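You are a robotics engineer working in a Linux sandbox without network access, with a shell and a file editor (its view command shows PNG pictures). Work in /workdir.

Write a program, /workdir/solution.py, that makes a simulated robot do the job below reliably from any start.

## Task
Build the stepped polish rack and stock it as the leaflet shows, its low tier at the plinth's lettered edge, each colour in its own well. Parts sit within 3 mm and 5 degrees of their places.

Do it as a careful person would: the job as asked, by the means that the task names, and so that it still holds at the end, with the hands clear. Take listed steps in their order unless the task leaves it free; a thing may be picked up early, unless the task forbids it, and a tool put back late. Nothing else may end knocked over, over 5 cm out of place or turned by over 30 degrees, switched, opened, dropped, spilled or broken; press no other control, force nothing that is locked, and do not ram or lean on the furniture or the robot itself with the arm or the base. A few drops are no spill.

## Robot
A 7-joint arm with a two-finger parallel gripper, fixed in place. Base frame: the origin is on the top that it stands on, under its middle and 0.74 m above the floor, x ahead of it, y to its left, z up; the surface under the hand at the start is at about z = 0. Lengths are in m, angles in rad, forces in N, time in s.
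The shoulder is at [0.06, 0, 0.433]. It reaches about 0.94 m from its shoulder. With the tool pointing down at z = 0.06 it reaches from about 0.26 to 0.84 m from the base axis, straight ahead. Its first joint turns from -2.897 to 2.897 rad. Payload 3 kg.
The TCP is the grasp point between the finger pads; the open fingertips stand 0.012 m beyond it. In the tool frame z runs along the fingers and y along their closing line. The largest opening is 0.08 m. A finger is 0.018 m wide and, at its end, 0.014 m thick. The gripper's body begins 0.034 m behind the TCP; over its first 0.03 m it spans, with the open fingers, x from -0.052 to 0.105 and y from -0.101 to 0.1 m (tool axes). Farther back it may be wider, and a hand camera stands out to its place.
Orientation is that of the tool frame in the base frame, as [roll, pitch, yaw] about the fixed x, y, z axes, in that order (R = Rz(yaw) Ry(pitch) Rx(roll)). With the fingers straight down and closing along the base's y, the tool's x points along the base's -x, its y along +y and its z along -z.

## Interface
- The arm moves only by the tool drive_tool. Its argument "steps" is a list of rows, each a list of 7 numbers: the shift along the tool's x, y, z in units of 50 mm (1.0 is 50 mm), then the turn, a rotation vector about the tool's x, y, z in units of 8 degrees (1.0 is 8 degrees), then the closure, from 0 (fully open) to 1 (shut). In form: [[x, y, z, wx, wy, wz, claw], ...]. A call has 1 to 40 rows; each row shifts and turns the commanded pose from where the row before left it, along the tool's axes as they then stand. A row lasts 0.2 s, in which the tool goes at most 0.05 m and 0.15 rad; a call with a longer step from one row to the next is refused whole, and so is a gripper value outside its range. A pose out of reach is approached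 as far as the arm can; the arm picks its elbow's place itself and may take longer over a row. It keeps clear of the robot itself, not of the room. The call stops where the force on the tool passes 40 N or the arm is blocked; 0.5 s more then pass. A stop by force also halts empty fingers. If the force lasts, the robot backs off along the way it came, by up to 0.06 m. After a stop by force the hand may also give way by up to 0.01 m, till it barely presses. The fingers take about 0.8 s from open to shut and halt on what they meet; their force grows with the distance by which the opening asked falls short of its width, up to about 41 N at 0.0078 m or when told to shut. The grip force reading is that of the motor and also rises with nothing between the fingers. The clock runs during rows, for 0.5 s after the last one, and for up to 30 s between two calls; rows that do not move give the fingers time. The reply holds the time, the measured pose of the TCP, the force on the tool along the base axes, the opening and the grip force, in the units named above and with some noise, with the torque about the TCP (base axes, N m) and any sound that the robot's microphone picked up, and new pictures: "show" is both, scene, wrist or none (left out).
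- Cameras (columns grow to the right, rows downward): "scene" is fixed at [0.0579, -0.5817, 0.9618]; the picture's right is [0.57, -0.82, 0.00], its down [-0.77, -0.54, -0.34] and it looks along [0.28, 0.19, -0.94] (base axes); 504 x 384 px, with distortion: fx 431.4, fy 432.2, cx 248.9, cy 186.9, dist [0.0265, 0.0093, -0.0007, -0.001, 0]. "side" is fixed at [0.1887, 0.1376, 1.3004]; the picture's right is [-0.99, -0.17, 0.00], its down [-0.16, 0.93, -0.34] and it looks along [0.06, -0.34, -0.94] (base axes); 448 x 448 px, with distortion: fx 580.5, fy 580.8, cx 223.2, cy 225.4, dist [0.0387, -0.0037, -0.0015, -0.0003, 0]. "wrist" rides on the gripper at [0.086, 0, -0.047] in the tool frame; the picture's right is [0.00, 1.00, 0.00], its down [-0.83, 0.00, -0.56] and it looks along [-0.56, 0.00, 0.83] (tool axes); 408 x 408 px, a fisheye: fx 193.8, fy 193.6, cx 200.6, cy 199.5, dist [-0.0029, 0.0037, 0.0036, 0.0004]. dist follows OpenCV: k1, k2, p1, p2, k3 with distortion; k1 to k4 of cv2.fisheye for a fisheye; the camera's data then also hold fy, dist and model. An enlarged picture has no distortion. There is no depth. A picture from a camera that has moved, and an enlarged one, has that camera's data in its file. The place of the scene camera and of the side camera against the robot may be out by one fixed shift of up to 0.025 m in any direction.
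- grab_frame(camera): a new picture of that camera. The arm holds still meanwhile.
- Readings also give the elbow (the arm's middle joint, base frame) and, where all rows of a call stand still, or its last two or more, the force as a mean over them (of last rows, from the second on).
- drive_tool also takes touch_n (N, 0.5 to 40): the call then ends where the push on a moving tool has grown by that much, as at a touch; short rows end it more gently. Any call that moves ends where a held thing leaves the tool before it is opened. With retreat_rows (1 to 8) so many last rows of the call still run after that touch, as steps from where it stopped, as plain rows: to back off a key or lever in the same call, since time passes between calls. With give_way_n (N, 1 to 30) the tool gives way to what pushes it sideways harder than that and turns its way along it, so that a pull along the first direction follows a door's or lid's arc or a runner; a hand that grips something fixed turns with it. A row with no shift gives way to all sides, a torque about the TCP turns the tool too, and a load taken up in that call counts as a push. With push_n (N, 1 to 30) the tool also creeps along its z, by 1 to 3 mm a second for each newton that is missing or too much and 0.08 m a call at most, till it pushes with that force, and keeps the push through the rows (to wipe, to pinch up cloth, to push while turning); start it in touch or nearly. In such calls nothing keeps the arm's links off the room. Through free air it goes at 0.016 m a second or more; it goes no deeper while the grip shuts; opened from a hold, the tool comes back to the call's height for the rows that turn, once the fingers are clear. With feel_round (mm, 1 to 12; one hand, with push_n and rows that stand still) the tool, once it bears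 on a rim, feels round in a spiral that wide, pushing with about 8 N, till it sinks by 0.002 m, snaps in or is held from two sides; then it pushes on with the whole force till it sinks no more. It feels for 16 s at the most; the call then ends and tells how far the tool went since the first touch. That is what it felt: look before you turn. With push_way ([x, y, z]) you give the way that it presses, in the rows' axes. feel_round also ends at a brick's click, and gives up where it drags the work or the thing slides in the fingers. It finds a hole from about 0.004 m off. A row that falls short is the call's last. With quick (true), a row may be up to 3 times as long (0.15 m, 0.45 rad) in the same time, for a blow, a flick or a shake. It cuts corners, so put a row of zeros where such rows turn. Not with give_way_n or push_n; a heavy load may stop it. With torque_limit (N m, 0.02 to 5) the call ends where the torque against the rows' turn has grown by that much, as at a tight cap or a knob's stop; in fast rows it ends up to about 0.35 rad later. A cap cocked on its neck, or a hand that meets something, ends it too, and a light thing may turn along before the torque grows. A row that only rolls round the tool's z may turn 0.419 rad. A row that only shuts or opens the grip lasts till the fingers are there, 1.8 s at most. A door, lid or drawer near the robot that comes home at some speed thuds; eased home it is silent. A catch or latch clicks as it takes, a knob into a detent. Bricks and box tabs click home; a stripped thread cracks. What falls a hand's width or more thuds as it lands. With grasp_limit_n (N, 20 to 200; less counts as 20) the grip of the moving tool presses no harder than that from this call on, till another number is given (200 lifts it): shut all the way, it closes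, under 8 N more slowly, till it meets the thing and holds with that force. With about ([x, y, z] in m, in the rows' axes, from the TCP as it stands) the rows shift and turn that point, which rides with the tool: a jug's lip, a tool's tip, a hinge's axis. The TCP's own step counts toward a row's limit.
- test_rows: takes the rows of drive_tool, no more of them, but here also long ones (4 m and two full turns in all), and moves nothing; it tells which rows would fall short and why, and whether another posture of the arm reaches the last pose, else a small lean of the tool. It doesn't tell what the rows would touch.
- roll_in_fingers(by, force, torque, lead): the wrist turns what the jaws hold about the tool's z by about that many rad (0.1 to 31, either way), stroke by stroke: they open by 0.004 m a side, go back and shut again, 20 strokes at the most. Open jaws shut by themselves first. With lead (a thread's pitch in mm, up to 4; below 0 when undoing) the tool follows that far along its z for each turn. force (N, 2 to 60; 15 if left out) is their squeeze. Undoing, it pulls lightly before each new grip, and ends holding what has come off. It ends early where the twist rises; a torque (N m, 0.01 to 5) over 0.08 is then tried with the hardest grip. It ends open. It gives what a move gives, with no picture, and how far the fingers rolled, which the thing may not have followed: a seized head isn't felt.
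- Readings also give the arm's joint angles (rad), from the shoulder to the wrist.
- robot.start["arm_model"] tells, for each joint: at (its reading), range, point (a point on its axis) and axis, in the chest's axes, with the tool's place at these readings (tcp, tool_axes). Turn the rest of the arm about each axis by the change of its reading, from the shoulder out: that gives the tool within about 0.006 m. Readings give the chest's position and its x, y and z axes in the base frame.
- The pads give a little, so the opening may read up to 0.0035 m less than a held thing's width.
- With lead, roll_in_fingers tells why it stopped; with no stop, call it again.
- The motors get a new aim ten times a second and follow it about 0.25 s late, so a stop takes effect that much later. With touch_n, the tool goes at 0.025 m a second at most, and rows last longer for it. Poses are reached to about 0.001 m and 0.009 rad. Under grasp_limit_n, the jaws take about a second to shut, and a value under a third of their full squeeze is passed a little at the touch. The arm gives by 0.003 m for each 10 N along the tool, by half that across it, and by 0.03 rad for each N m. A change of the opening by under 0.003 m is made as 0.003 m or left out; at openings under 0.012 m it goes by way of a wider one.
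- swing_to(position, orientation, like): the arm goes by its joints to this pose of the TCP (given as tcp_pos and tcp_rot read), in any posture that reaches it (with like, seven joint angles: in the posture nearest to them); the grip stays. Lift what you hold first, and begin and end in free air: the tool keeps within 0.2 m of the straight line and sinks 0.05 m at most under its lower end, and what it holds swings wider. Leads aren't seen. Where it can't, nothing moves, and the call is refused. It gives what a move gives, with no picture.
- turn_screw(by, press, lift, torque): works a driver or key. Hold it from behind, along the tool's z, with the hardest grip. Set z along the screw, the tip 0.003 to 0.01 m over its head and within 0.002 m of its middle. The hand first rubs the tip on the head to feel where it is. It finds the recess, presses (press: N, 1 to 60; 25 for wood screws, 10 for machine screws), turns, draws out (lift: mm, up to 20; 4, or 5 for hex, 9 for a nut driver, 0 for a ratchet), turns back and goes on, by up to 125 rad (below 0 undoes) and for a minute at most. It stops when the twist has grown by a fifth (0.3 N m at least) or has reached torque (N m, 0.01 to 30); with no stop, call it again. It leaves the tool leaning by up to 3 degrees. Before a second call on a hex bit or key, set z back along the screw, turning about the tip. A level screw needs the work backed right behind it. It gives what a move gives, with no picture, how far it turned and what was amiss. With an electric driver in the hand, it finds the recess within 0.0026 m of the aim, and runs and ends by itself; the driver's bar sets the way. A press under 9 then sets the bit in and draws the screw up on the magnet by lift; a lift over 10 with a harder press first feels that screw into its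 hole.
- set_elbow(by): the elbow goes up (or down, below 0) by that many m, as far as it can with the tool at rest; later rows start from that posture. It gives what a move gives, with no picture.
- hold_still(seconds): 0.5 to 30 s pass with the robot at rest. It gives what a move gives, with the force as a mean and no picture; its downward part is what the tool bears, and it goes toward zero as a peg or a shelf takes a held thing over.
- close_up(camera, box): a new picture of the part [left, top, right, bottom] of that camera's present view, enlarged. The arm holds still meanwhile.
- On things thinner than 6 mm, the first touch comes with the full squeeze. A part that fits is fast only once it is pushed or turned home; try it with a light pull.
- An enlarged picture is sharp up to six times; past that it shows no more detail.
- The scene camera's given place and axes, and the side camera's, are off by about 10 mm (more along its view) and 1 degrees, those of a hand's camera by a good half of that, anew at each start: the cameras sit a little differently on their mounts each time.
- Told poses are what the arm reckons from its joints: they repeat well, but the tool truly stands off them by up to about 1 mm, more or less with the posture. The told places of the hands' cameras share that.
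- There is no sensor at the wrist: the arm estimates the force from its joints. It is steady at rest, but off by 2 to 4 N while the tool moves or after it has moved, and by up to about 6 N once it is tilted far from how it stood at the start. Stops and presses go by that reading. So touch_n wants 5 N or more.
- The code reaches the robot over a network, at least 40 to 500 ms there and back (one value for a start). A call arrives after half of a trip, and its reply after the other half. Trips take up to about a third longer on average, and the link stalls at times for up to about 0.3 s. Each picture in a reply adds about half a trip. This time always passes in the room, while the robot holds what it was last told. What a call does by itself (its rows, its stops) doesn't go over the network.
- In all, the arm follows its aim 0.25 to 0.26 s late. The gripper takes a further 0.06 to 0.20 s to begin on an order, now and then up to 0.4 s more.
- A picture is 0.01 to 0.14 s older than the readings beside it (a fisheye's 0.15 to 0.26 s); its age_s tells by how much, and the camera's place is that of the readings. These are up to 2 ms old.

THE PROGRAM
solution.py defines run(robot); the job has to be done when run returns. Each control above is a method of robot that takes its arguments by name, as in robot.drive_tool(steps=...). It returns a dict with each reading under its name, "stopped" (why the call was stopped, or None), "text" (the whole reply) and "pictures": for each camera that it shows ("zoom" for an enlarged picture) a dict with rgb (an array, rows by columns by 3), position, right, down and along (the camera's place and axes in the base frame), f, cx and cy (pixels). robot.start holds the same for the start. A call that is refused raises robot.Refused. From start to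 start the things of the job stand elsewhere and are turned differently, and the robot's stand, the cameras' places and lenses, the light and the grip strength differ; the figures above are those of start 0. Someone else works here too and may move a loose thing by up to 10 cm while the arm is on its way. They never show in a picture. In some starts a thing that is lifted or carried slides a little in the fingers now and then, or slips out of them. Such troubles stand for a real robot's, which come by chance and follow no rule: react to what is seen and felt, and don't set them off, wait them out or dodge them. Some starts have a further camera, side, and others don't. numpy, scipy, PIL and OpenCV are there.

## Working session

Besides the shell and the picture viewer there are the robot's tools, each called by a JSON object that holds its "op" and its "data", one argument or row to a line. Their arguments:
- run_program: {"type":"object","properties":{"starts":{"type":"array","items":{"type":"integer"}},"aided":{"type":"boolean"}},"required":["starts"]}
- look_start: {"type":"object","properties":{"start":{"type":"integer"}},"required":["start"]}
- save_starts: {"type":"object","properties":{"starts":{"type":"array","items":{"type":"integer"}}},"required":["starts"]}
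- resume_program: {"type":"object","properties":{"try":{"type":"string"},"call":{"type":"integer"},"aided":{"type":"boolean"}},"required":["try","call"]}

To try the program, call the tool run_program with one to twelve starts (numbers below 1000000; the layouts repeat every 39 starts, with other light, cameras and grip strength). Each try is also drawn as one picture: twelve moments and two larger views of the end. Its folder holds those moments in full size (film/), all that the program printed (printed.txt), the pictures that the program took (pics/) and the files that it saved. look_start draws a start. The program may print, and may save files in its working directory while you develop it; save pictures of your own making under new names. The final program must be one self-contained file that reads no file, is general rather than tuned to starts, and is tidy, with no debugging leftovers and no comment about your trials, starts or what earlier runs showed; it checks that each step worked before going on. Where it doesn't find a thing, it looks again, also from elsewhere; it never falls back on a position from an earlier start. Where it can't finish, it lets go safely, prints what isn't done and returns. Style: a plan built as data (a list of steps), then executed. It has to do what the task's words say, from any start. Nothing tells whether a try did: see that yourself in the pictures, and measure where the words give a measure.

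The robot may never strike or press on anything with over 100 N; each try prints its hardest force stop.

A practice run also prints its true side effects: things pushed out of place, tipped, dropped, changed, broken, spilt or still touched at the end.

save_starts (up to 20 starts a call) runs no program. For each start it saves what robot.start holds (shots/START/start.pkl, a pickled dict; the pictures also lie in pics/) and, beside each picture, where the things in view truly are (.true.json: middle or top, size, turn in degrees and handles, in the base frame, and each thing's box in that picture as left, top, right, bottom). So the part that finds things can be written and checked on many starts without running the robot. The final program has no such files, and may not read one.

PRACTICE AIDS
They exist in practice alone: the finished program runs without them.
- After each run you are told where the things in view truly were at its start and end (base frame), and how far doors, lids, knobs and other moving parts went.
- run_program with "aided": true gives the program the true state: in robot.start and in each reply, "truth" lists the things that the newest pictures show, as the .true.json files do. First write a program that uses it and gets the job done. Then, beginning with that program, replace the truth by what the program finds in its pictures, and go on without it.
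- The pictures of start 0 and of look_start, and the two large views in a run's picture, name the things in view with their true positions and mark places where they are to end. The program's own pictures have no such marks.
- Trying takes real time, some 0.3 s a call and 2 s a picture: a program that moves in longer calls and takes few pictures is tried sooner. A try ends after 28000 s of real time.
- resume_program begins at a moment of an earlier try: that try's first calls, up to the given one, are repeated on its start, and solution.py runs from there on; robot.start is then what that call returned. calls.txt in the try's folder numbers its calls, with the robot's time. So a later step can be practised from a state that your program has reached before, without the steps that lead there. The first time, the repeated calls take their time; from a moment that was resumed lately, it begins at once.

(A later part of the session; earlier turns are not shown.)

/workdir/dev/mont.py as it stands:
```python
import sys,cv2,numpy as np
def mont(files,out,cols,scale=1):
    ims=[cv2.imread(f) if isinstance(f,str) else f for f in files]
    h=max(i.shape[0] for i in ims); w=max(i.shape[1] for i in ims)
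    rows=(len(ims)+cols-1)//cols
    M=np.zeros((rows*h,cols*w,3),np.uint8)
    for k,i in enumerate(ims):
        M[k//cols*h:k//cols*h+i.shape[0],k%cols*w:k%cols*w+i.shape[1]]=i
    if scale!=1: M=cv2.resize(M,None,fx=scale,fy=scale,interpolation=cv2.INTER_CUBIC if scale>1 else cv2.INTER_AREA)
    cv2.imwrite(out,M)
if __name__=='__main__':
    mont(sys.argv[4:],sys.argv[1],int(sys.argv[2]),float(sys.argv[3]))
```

View /workdir/view/a.png

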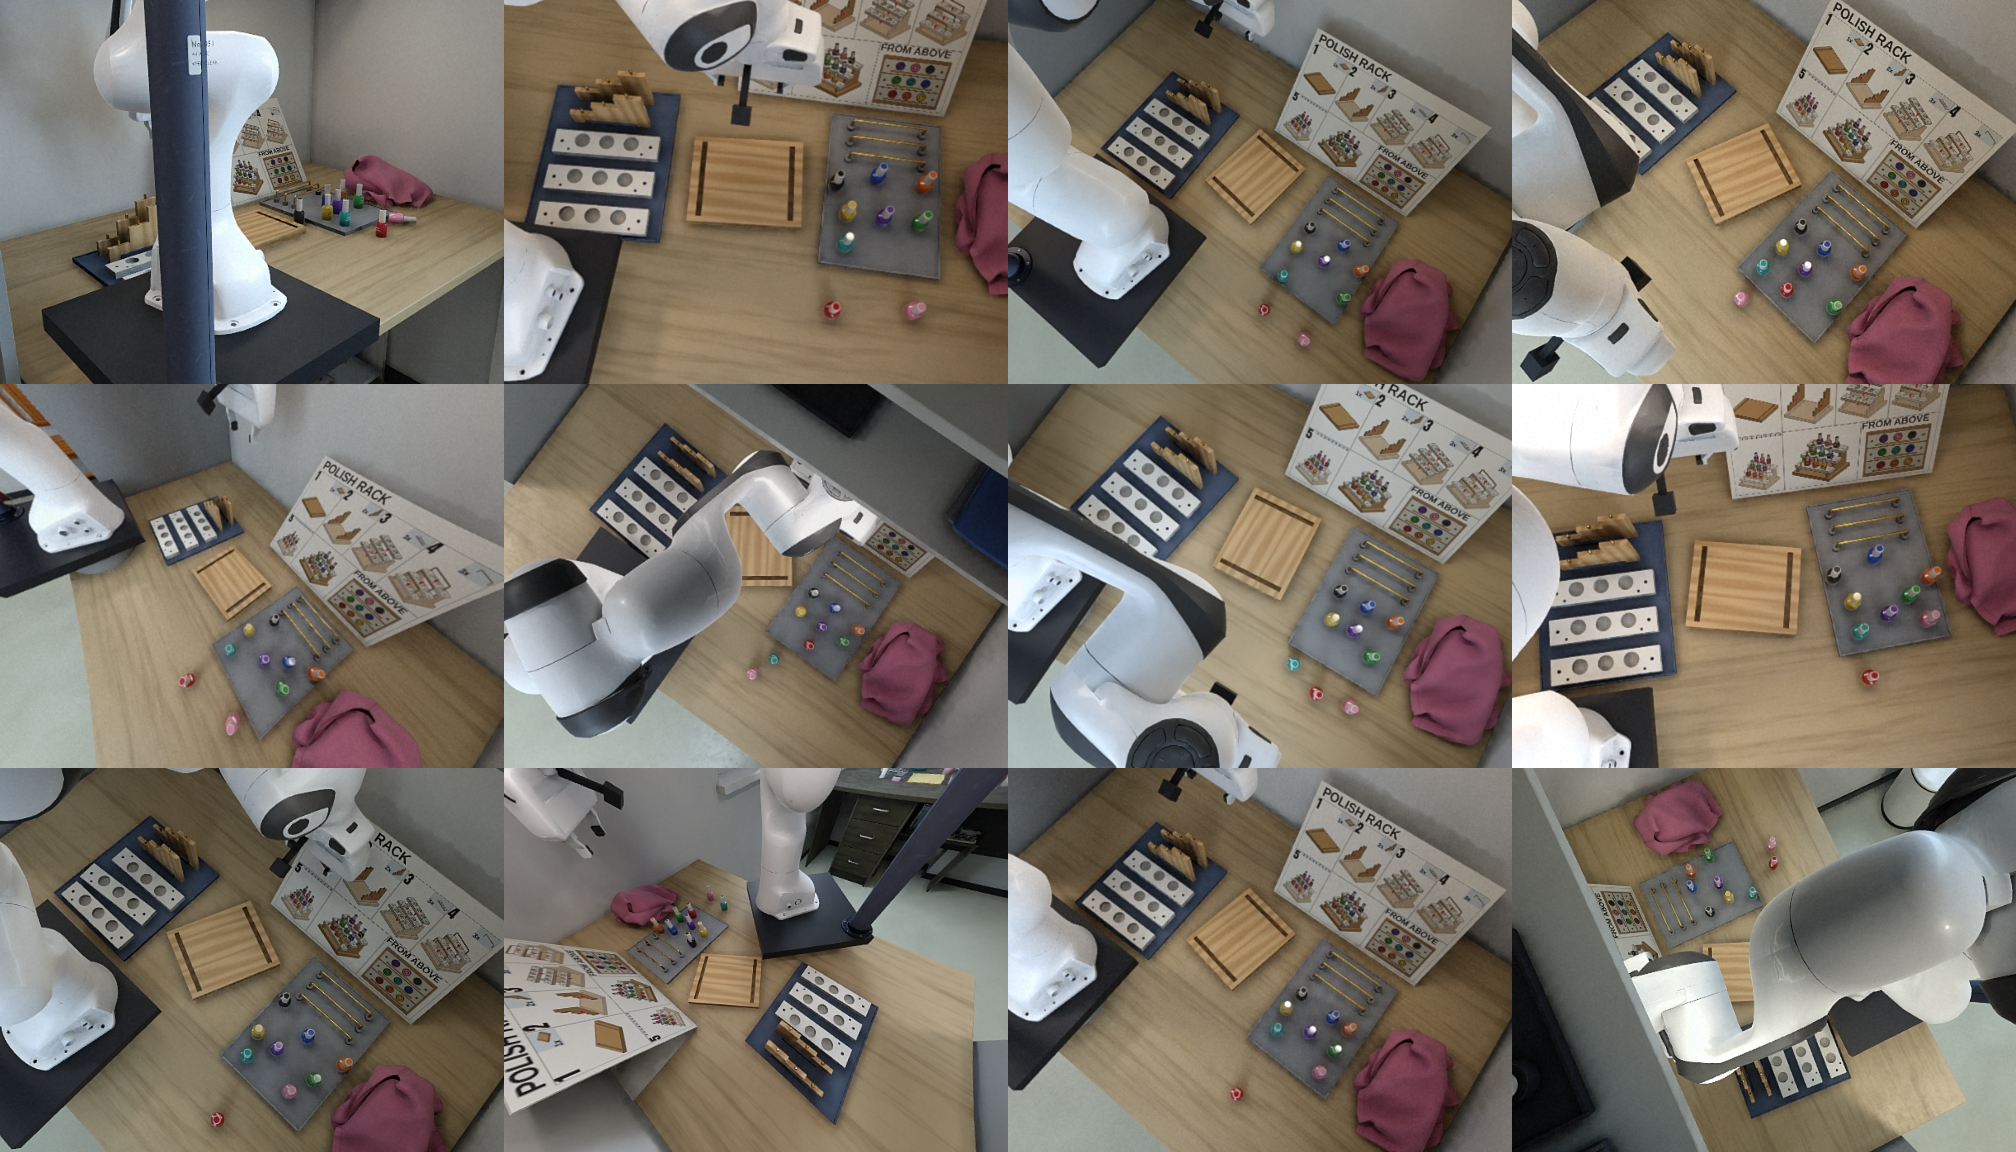

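View /workdir/view/b.png

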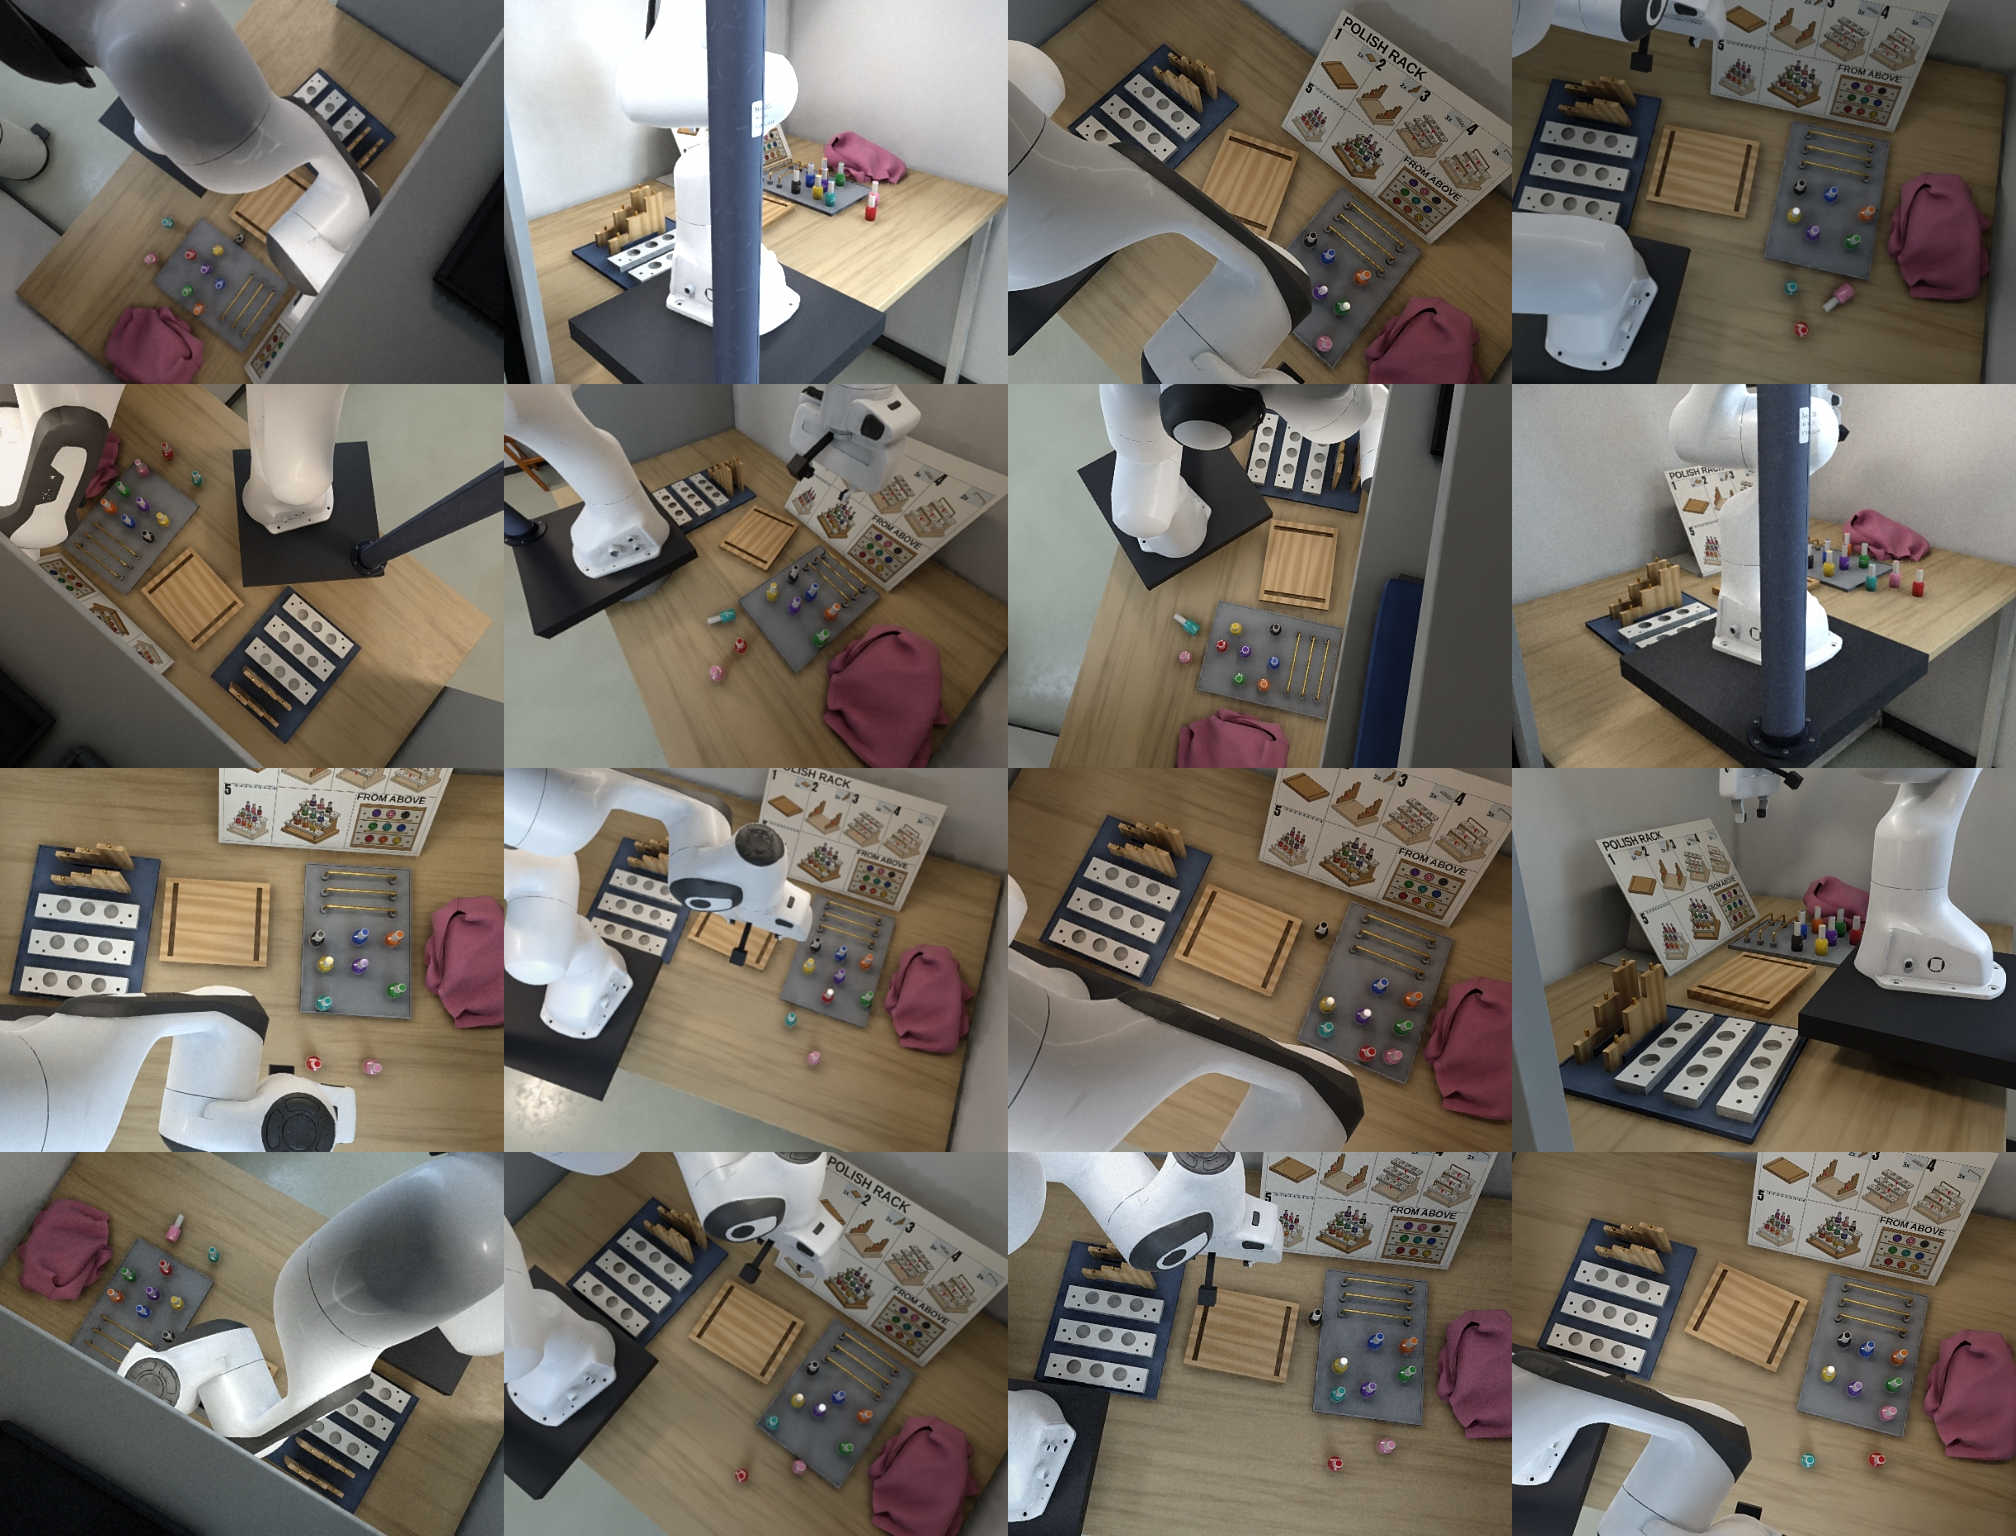

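View /workdir/view/c.png

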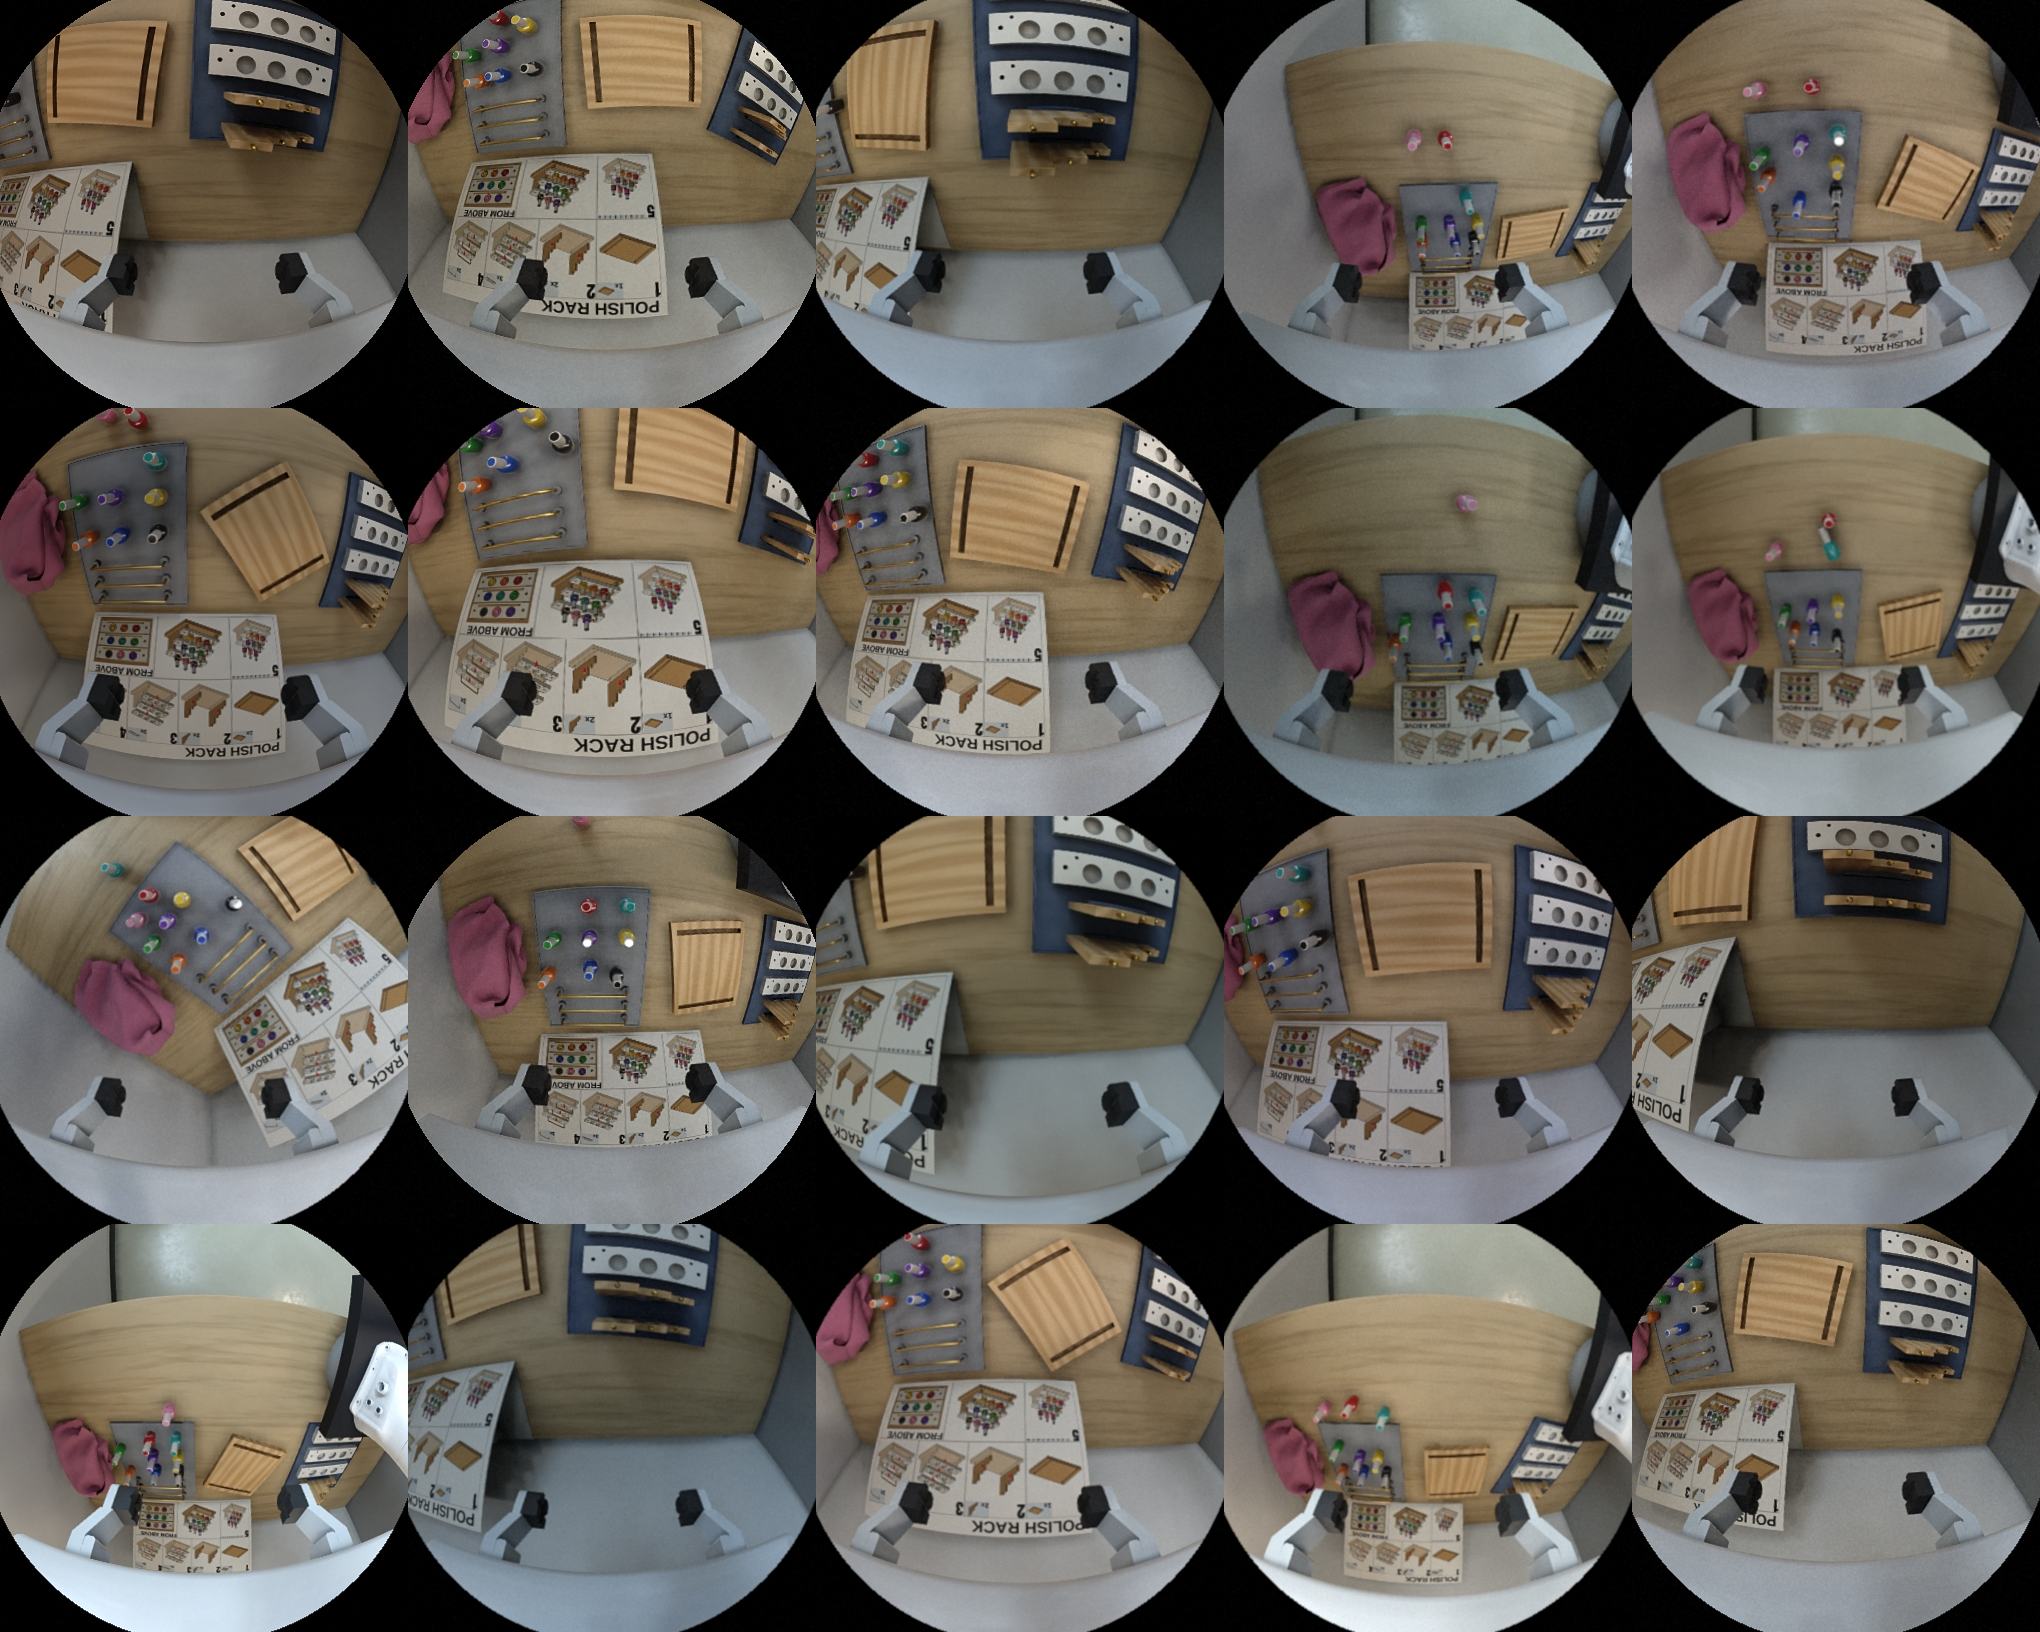

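```bash
cd /workdir; python3 dev/mont.py view/a.png 5 0.9 $(for i in 1 2 3 4 5 6 8 9 10 11 12 13 14 15 16 17 18 21 22 23; do echo shots/$i/pics/000_side.png; done); python3 - <<'E'
import pickle,numpy as np
np.set_printoptions(precision=2,suppress=True,linewidth=200)
for s in range(40):
    d=pickle.load(open(f'shots/{s}/start.pkl','rb'))
    P=d['pictures']
    print(s,P['scene']['position'],P['side']['position'] if 'side' in P else None,P['wrist']['f'],P['wrist']['cx'],P['wrist']['cy'],P['wrist']['rgb'].shape[:2],np.array(d['arm_model']['point'][0]),d['chest position'][2],np.array(d['joint angles']))
E
```

```text
0 [ 0.06 -0.58  0.96] [0.19 0.14 1.3 ] 193.8 200.6 199.5 (408, 408) [0.06 0.   0.  ] 0.433 [-0.33 -0.05 -0.04  2.63 -0.    0.56 -0.36]
1 [ 0.19 -0.38  1.01] [-0.04  0.58  0.69] 193.8 200.6 199.5 (408, 408) [0.06 0.   0.  ] 0.433 [ 0.29 -0.27 -0.75  2.6  -0.27  0.76 -0.25]
2 [-0.68  0.79  0.78] [-0.08 -0.84  0.79] 193.8 200.6 199.5 (408, 408) [0.06 0.   0.  ] 0.4331 [-0.38 -0.06 -0.02  2.71 -0.    0.5  -0.4 ]
3 [ 0.26 -0.5   0.98] [-0.05  0.47  0.58] 193.8 200.6 199.5 (408, 408) [0.06 0.   0.  ] 0.4331 [-1.56  0.13 -0.01  2.21  0.    0.79 -1.57]
4 [ 0.38 -0.63  0.53] [0.31 0.13 0.96] 193.8 200.6 199.5 (408, 408) [0.06 0.   0.  ] 0.4328 [-1.22 -0.08 -0.01  2.51 -0.    0.71 -1.23]
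5 [-0.06 -0.27  0.96] [-0.24 -0.81  0.64] 193.8 200.6 199.5 (408, 408) [0.06 0.   0.  ] 0.4329 [-1.    0.11 -0.02  2.3   0.    0.74 -1.02]
6 [ 0.24 -0.13  1.38] [0.05 0.27 0.97] 193.8 200.6 199.5 (408, 408) [0.06 0.   0.  ] 0.433 [ 0.73 -0.17 -1.06  2.62 -0.26  0.62 -0.1 ]
7 [-0.12 -0.46  1.3 ] None 193.8 200.6 199.5 (408, 408) [0.06 0.   0.  ] 0.4332 [-0.67 -0.09 -0.04  2.59 -0.    0.64 -0.7 ]
8 [0.29 0.09 1.01] [0.   0.53 0.68] 193.8 200.6 199.5 (408, 408) [0.06 0.   0.  ] 0.433 [-1.44 -0.14 -0.01  2.67 -0.    0.61 -1.44]
9 [0.3  0.03 1.01] [-0.2 -0.7  0.7] 193.8 200.6 199.5 (408, 408) [0.06 0.   0.  ] 0.4329 [-1.47 -0.23 -0.01  2.6  -0.    0.78 -1.47]
10 [0.22 0.48 0.53] [0.02 0.41 0.99] 193.8 200.6 199.5 (408, 408) [0.06 0.   0.  ] 0.4329 [ 0.   -0.32  0.04  2.71  0.02  0.75  0.03]
11 [0.3  0.15 1.  ] [-0.01  0.53  0.67] 193.8 200.6 199.5 (408, 408) [0.06 0.   0.  ] 0.433 [-0.99 -0.26 -0.    2.66 -0.    0.74 -0.99]
12 [-0.57  0.43  0.51] [ 0.06 -0.44  1.01] 193.8 200.6 199.5 (408, 408) [0.06 0.   0.  ] 0.4331 [-0.46  0.1  -0.05  2.47  0.01  0.58 -0.52]
13 [-0.06 -0.37  0.96] [0.33 0.01 1.33] 193.8 200.6 199.5 (408, 408) [0.06 0.   0.  ] 0.4329 [-0.8  -0.02 -0.01  2.59  0.    0.58 -0.81]
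14 [ 0.09 -0.34  0.96] [0.28 0.11 1.35] 193.8 200.6 199.5 (408, 408) [0.06 0.   0.  ] 0.4331 [ 0.17  0.13  0.01  2.39 -0.    0.62  0.18]
15 [ 0.09 -0.56  0.95] [ 0.32 -0.15  1.37] 193.8 200.6 199.5 (408, 408) [0.06 0.   0.  ] 0.4329 [-1.72 -0.3   0.    2.66  0.    0.79 -1.72]
16 [ 0.23 -0.63  0.53] [ 0.2  -0.42  1.02] 193.8 200.6 199.5 (408, 408) [0.06 0.   0.  ] 0.4331 [-0.3   0.04 -0.02  2.42  0.    0.69 -0.33]
17 [ 0.21 -0.21  1.38] [ 0.08 -0.57  0.87] 193.8 200.6 199.5 (408, 408) [0.06 0.   0.  ] 0.4331 [ 0.24 -0.29 -0.76  2.56 -0.28  0.82 -0.3 ]
18 [ 0.08 -0.47  1.01] [0.13 0.13 1.29] 193.8 200.6 199.5 (408, 408) [0.06 0.   0.  ] 0.433 [-1.7  -0.11 -0.    2.45  0.    0.8  -1.7 ]
19 [ 0.07 -0.31  1.03] None 193.8 200.6 199.5 (408, 408) [0.06 0.   0.  ] 0.4329 [ 0.25 -0.32 -0.81  2.55 -0.31  0.84 -0.32]
20 [ 0.1  -0.4   0.97] None 193.8 200.6 199.5 (408, 408) [0.06 0.   0.  ] 0.4329 [-0.41  0.18  0.08  2.39 -0.03  0.57 -0.31]
21 [0.22 0.48 0.53] [0.02 0.3  1.02] 193.8 200.6 199.5 (408, 408) [0.06 0.   0.  ] 0.433 [-0.02 -0.17  0.01  2.56  0.    0.75 -0.01]
22 [ 0.09 -0.51  0.99] [0.34 0.05 0.99] 193.8 200.6 199.5 (408, 408) [0.06 0.   0.  ] 0.4331 [ 0.33 -0.26 -0.59  2.6  -0.2   0.77 -0.1 ]
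23 [ 0.3  -0.07  1.02] [-0.17 -0.56  0.75] 193.8 200.6 199.5 (408, 408) [0.06 0.   0.  ] 0.4331 [ 0.4  -0.21 -0.68  2.61 -0.2   0.71 -0.12]
24 [ 0.32 -0.14  1.03] [-0.04  0.64  0.67] 193.8 200.6 199.5 (408, 408) [0.06 0.   0.  ] 0.433 [ 0.42 -0.15 -0.7   2.62 -0.17  0.65 -0.14]
25 [-0.48  0.51  0.62] [ 0.12 -0.86  0.87] 193.8 200.6 199.5 (408, 408) [0.06 0.   0.  ] 0.433 [-0.74  0.   -0.    2.6  -0.    0.54 -0.74]
26 [ 0.1  -0.45  0.97] [0.2  0.12 0.96] 193.8 200.6 199.5 (408, 408) [0.06 0.   0.  ] 0.4329 [-1.57  0.06 -0.    2.39  0.    0.69 -1.58]
27 [ 0.06 -0.27  0.98] None 193.8 200.6 199.5 (408, 408) [0.06 0.   0.  ] 0.433 [ 0.16 -0.19 -0.26  2.69 -0.08  0.63 -0.03]
28 [0.16 0.31 1.  ] [ 0.29 -0.38  0.78] 193.8 200.6 199.5 (408, 408) [0.06 0.   0.  ] 0.4331 [ 0.12 -0.06  0.04  2.51  0.    0.69  0.16]
29 [ 0.06 -0.48  0.53] [ 0.29 -0.23  1.36] 193.8 200.6 199.5 (408, 408) [0.06 0.   0.  ] 0.433 [-0.66 -0.01 -0.02  2.61  0.    0.55 -0.67]
30 [ 0.51 -0.06  1.3 ] [-0.59  0.4   0.36] 193.8 200.6 199.5 (408, 408) [0.06 0.   0.  ] 0.4331 [ 0.94  0.16  0.03  2.39 -0.01  0.59  0.98]
31 [-0.53  0.55  0.54] [-0.09 -0.34  1.32] 193.8 200.6 199.5 (408, 408) [0.06 0.   0.  ] 0.433 [-1.05 -0.36 -0.02  2.75 -0.01  0.76 -1.06]
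32 [ 0.1  -0.35  1.02] [-0.75  0.86  0.64] 193.8 200.6 199.5 (408, 408) [0.06 0.   0.  ] 0.433 [-1.65 -0.05 -0.01  2.68  0.    0.51 -1.66]
33 [-0.18 -0.46  1.27] [ 0.36 -0.31  1.01] 193.8 200.6 199.5 (408, 408) [0.06 0.   0.  ] 0.433 [-1.2  -0.44 -0.01  2.75 -0.    0.83 -1.2 ]
34 [ 0.07 -0.4   1.01] [0.28 0.2  1.29] 193.8 200.6 199.5 (408, 408) [0.06 0.   0.  ] 0.4331 [-1.74  0.09 -0.    2.3   0.    0.75 -1.74]
35 [-0.05  0.74  0.42] [ 0.27 -0.12  1.02] 193.8 200.6 199.5 (408, 408) [0.06 0.   0.  ] 0.433 [-0.46 -0.23 -0.02  2.69 -0.01  0.68 -0.47]
36 [ 0.35 -0.17  1.02] [-0.04 -0.7   0.79] 193.8 200.6 199.5 (408, 408) [0.06 0.   0.  ] 0.433 [-0.64  0.01 -0.01  2.61  0.    0.53 -0.65]
37 [ 0.1  -0.42  0.99] [0.22 0.04 1.36] 193.8 200.6 199.5 (408, 408) [0.06 0.   0.  ] 0.433 [-0.55 -0.03 -0.02  2.62  0.    0.56 -0.57]
38 [ 0.04 -0.4   1.03] None 193.8 200.6 199.5 (408, 408) [0.06 0.   0.  ] 0.4331 [-0.79 -0.02 -0.01  2.59  0.    0.56 -0.8 ]
39 [ 0.05 -0.43  1.03] [ 0.38 -0.04  1.37] 193.8 200.6 199.5 (408, 408) [0.06 0.   0.  ] 0.4331 [-1.84 -0.1  -0.    2.56 -0.    0.68 -1.84]
```

View /workdir/view/a.png

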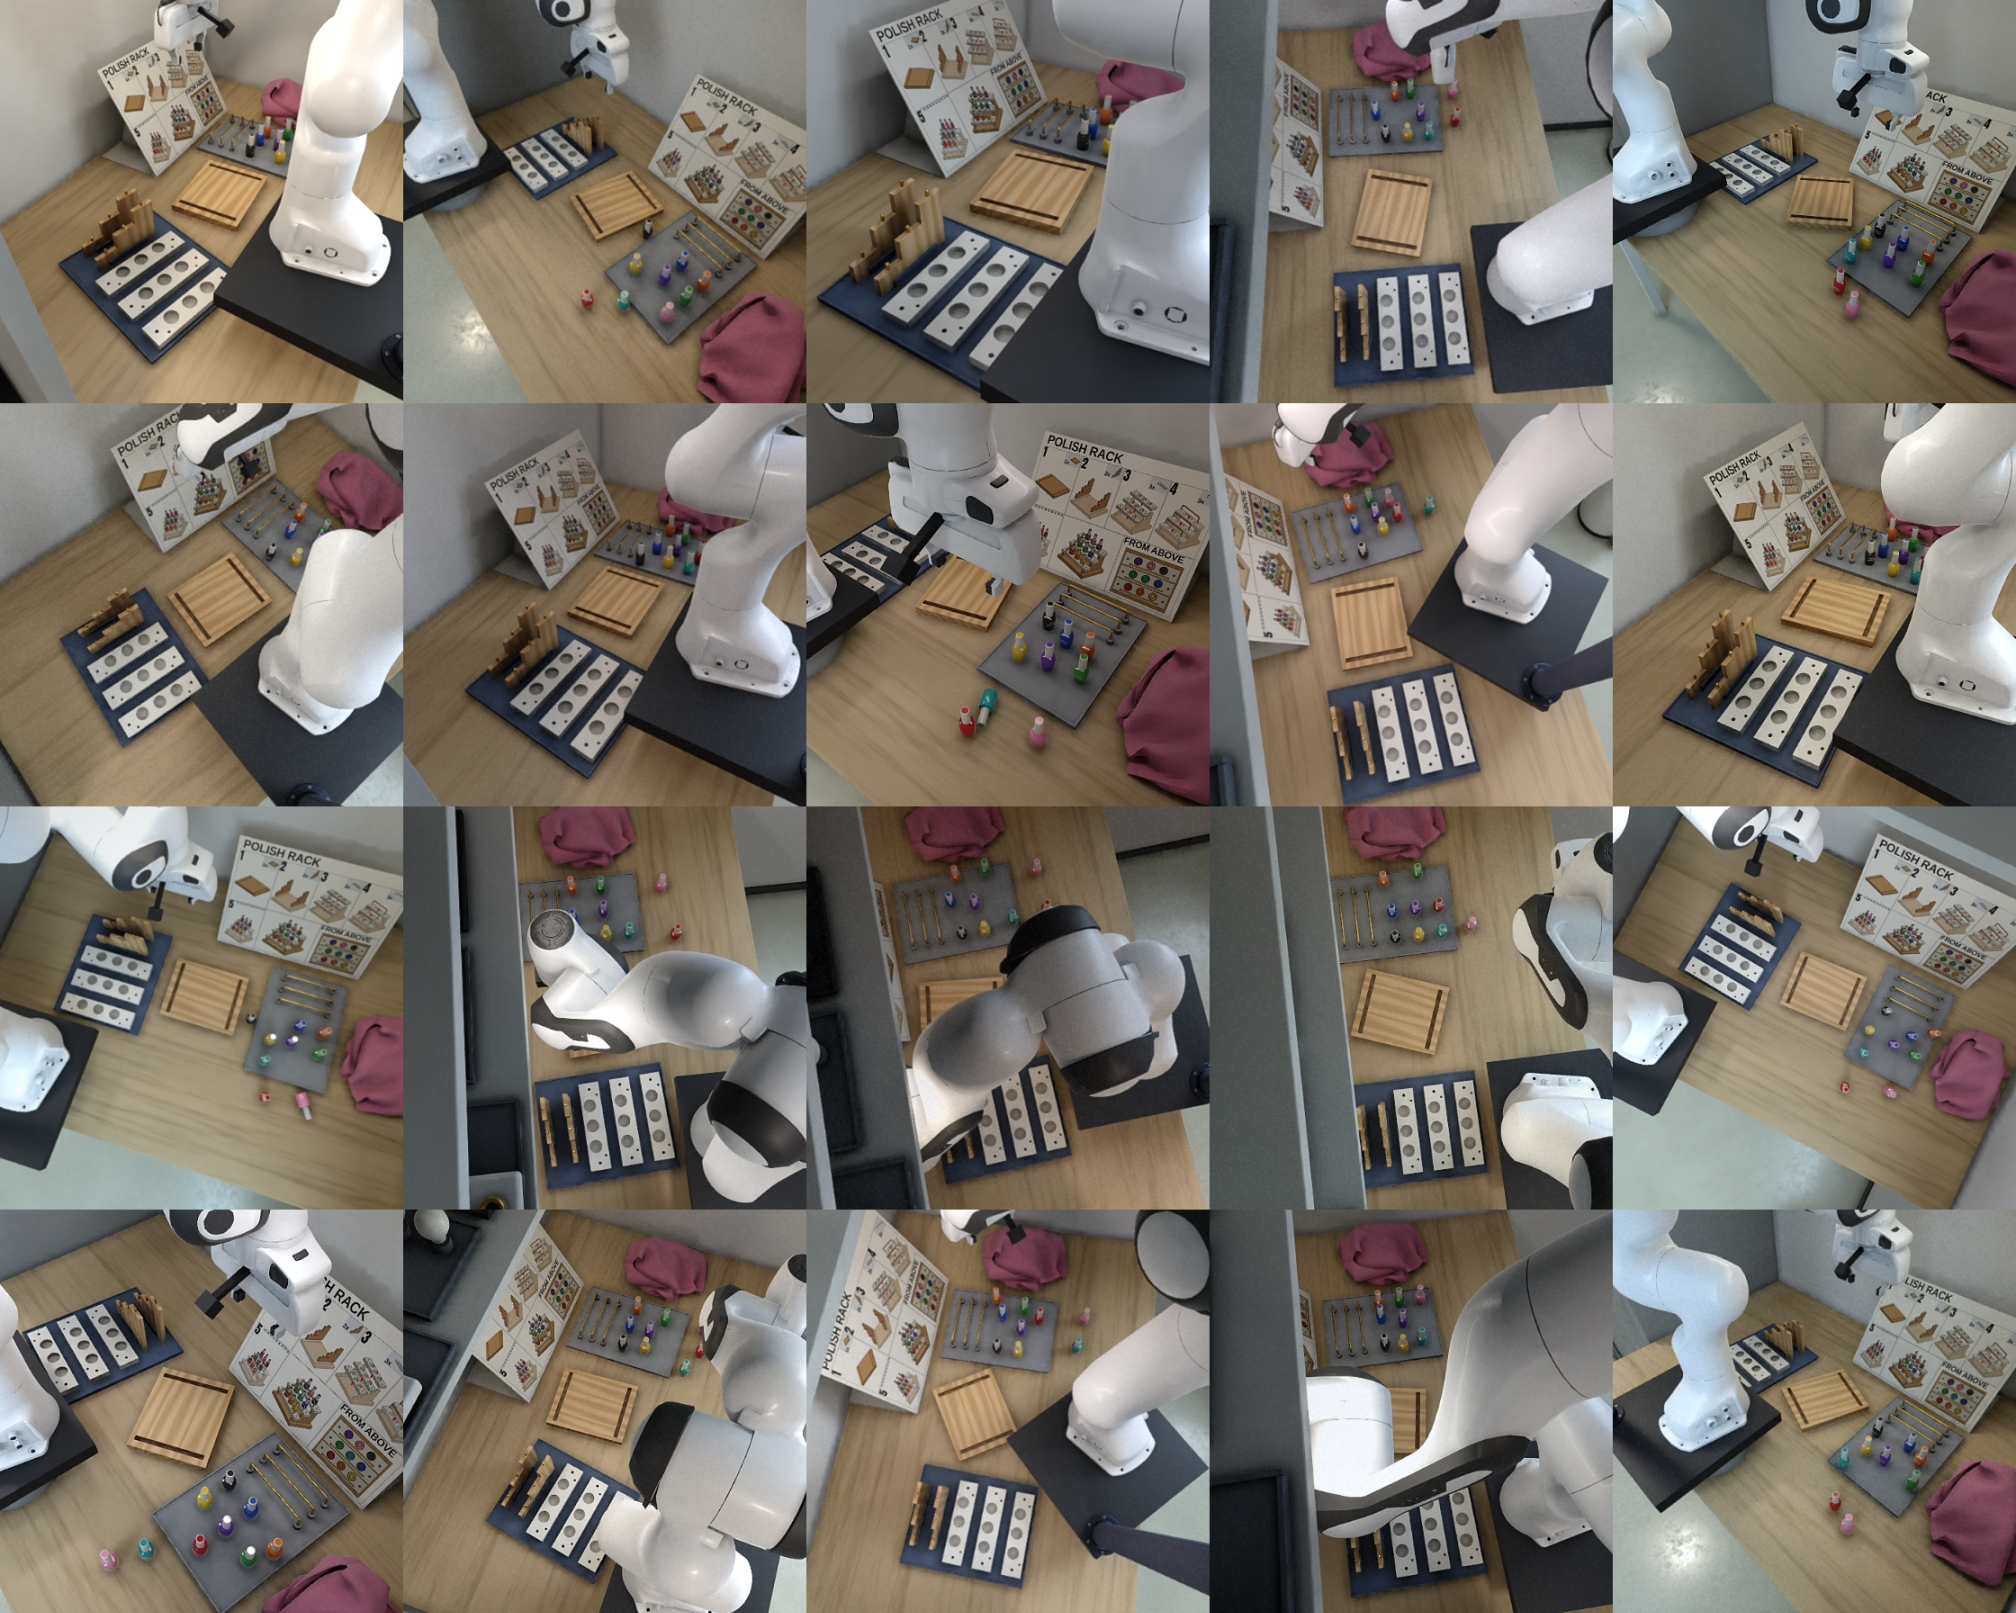

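```bash
cd /workdir; cat > dev/util.py <<'E'
import numpy as np, cv2, json, pickle, glob, os
np.set_printoptions(precision=4,suppress=True,linewidth=200)
def loadpic(path):
    d=json.load(open(path[:-4]+'.json'))
    d={k:(np.array(v,float) if isinstance(v,list) else v) for k,v in d.items()}
    d['rgb']=cv2.imread(path)[:,:,::-1].copy()
    return d
def start(s): return pickle.load(open(f'/workdir/shots/{s}/start.pkl','rb'))
def truth(s):
    T={}
    for f in glob.glob(f'/workdir/shots/{s%39}/pics/*.true.json'):
        for t in json.load(open(f))['things']: T[(t['name'],tuple(t['centre']))]=t
    return [T[k] for k in sorted(T)]
def proj(p,X):
    X=np.atleast_2d(X).astype(float)
    R=np.array([p['right'],p['down'],p['along']]); c=(X-p['position'])@R.T
    fy=p.get('fy',p['f']); m=p.get('model')
    if m=='fisheye':
        r=np.hypot(c[:,0],c[:,1])+1e-12; t=np.arctan2(r,c[:,2]); k=p['dist']
        td=t*(1+k[0]*t**2+k[1]*t**4+k[2]*t**6+k[3]*t**8); x,y=c[:,0]/r*td,c[:,1]/r*td
    else:
        x,y=c[:,0]/c[:,2],c[:,1]/c[:,2]
        if m=='radial':
            k=p['dist']; r2=x*x+y*y; g=1+k[0]*r2+k[1]*r2**2+k[4]*r2**3
            x,y=x*g+2*k[2]*x*y+k[3]*(r2+2*x*x),y*g+k[2]*(r2+2*y*y)+2*k[3]*x*y
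    return np.c_[p['f']*x+p['cx'],fy*y+p['cy']]
def ray(p,uv):
    uv=np.atleast_2d(uv).astype(float)
    fy=p.get('fy',p['f']); m=p.get('model')
    x=(uv[:,0]-p['cx'])/p['f']; y=(uv[:,1]-p['cy'])/fy
    if m=='fisheye':
        td=np.hypot(x,y)+1e-12; t=td.copy(); k=p['dist']
        for _ in range(8): t=td/(1+k[0]*t**2+k[1]*t**4+k[2]*t**6+k[3]*t**8)
        c=np.c_[x/td*np.sin(t),y/td*np.sin(t),np.cos(t)]
    else:
        if m=='radial':
            q=cv2.undistortPoints(np.c_[x,y][:,None],np.eye(3),np.array(p['dist']))[:,0]; x,y=q[:,0],q[:,1]
        c=np.c_[x,y,np.ones_like(x)]; c/=np.linalg.norm(c,axis=1)[:,None]
    return c@np.array([p['right'],p['down'],p['along']])
def onz(p,uv,z):
    d=ray(p,uv); return p['position']+d*((z-p['position'][2])/d[:,2])[:,None]
def ortho(p,x0,x1,y0,y1,z,res):
    xs=np.arange(x1,x0,-res); ys=np.arange(y1,y0,-res)
    X,Y=np.meshgrid(xs,ys,indexing='ij')
    uv=proj(p,np.c_[X.ravel(),Y.ravel(),np.full(X.size,z)]).astype(np.float32)
    return cv2.remap(p['rgb'],uv[:,0].reshape(X.shape),uv[:,1].reshape(X.shape),cv2.INTER_CUBIC)
def grid(im,x0,x1,y0,y1,res,step):
    im=im.copy()
    for x in np.arange(np.ceil(x0/step)*step,x1,step):
        r=int(round((x1-x)/res)); cv2.line(im,(0,r),(im.shape[1],r),(255,255,0),1); cv2.putText(im,f'{x:.2f}',(0,r-2),0,0.4,(255,0,255))
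    for y in np.arange(np.ceil(y0/step)*step,y1,step):
        c=int(round((y1-y)/res)); cv2.line(im,(c,0),(c,im.shape[0]),(255,255,0),1); cv2.putText(im,f'{y:.2f}',(c+2,10),0,0.4,(255,0,255))
    return im
def save(path,rgb): cv2.imwrite(path,rgb[:,:,::-1])
E
cat > dev/t1.py <<'E'
import sys; sys.path.insert(0,'dev')
from util import *; from mont import mont
ims=[]
for s,c,z in [(28,'scene',0.1),(9,'scene',0.1),(30,'scene',0.1),(1,'scene',0.1),(9,'scene',0.0),(32,'scene',0.0)]:
    p=start(s)['pictures'][c]
    b=(-0.25,0.35,-0.3,0.3) if z else (0.1,0.7,-0.6,0.0)
    ims.append(grid(ortho(p,*b,z,0.001),*b,0.001,0.05)[:,:,::-1])
mont(ims,'view/a.png',3)
# shelf edge: rays
for s,c,uv in [(6,'scene',[(385,30),(398,350)]),(9,'scene',[(135,10),(92,370)]),(8,'scene',[(28,0),(92,370)]),(3,'scene',[(306,0),(500,360)])]:
    p=start(s)['pictures'][c]; d=ray(p,uv); n=np.cross(d[0],d[1]); n/=np.linalg.norm(n); print(s,p['position'],n,n@p['position'],[ (z,onz(p,uv,z)[:,0]) for z in (0.6,0.7,0.8)])
E
python3 dev/t1.py
```

```text
6 [ 0.2385 -0.1348  1.3789] [-0.9643  0.0051 -0.2649] -0.5959332952711256 [(0.6, array([0.4541, 0.4516])), (0.7, array([0.4264, 0.4242])), (0.8, array([0.3988, 0.3969]))]
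9 [0.2957 0.0342 1.0145] [ 0.9387 -0.0333  0.3431] 0.6244772990759935 [(0.6, array([0.4355, 0.45  ])), (0.7, array([0.4018, 0.4128])), (0.8, array([0.368 , 0.3756]))]
8 [0.2894 0.0895 1.0055] [ 0.9223 -0.0081  0.3863] 0.6546639384379103 [(0.6, array([0.4561, 0.4597])), (0.7, array([0.415 , 0.4177])), (0.8, array([0.3739, 0.3757]))]
3 [ 0.2648 -0.4955  0.9833] [-0.8842 -0.1313 -0.4483] -0.609951990247706 [(0.6, array([0.413 , 0.4767])), (0.7, array([0.3743, 0.4214])), (0.8, array([0.3357, 0.3661]))]
```

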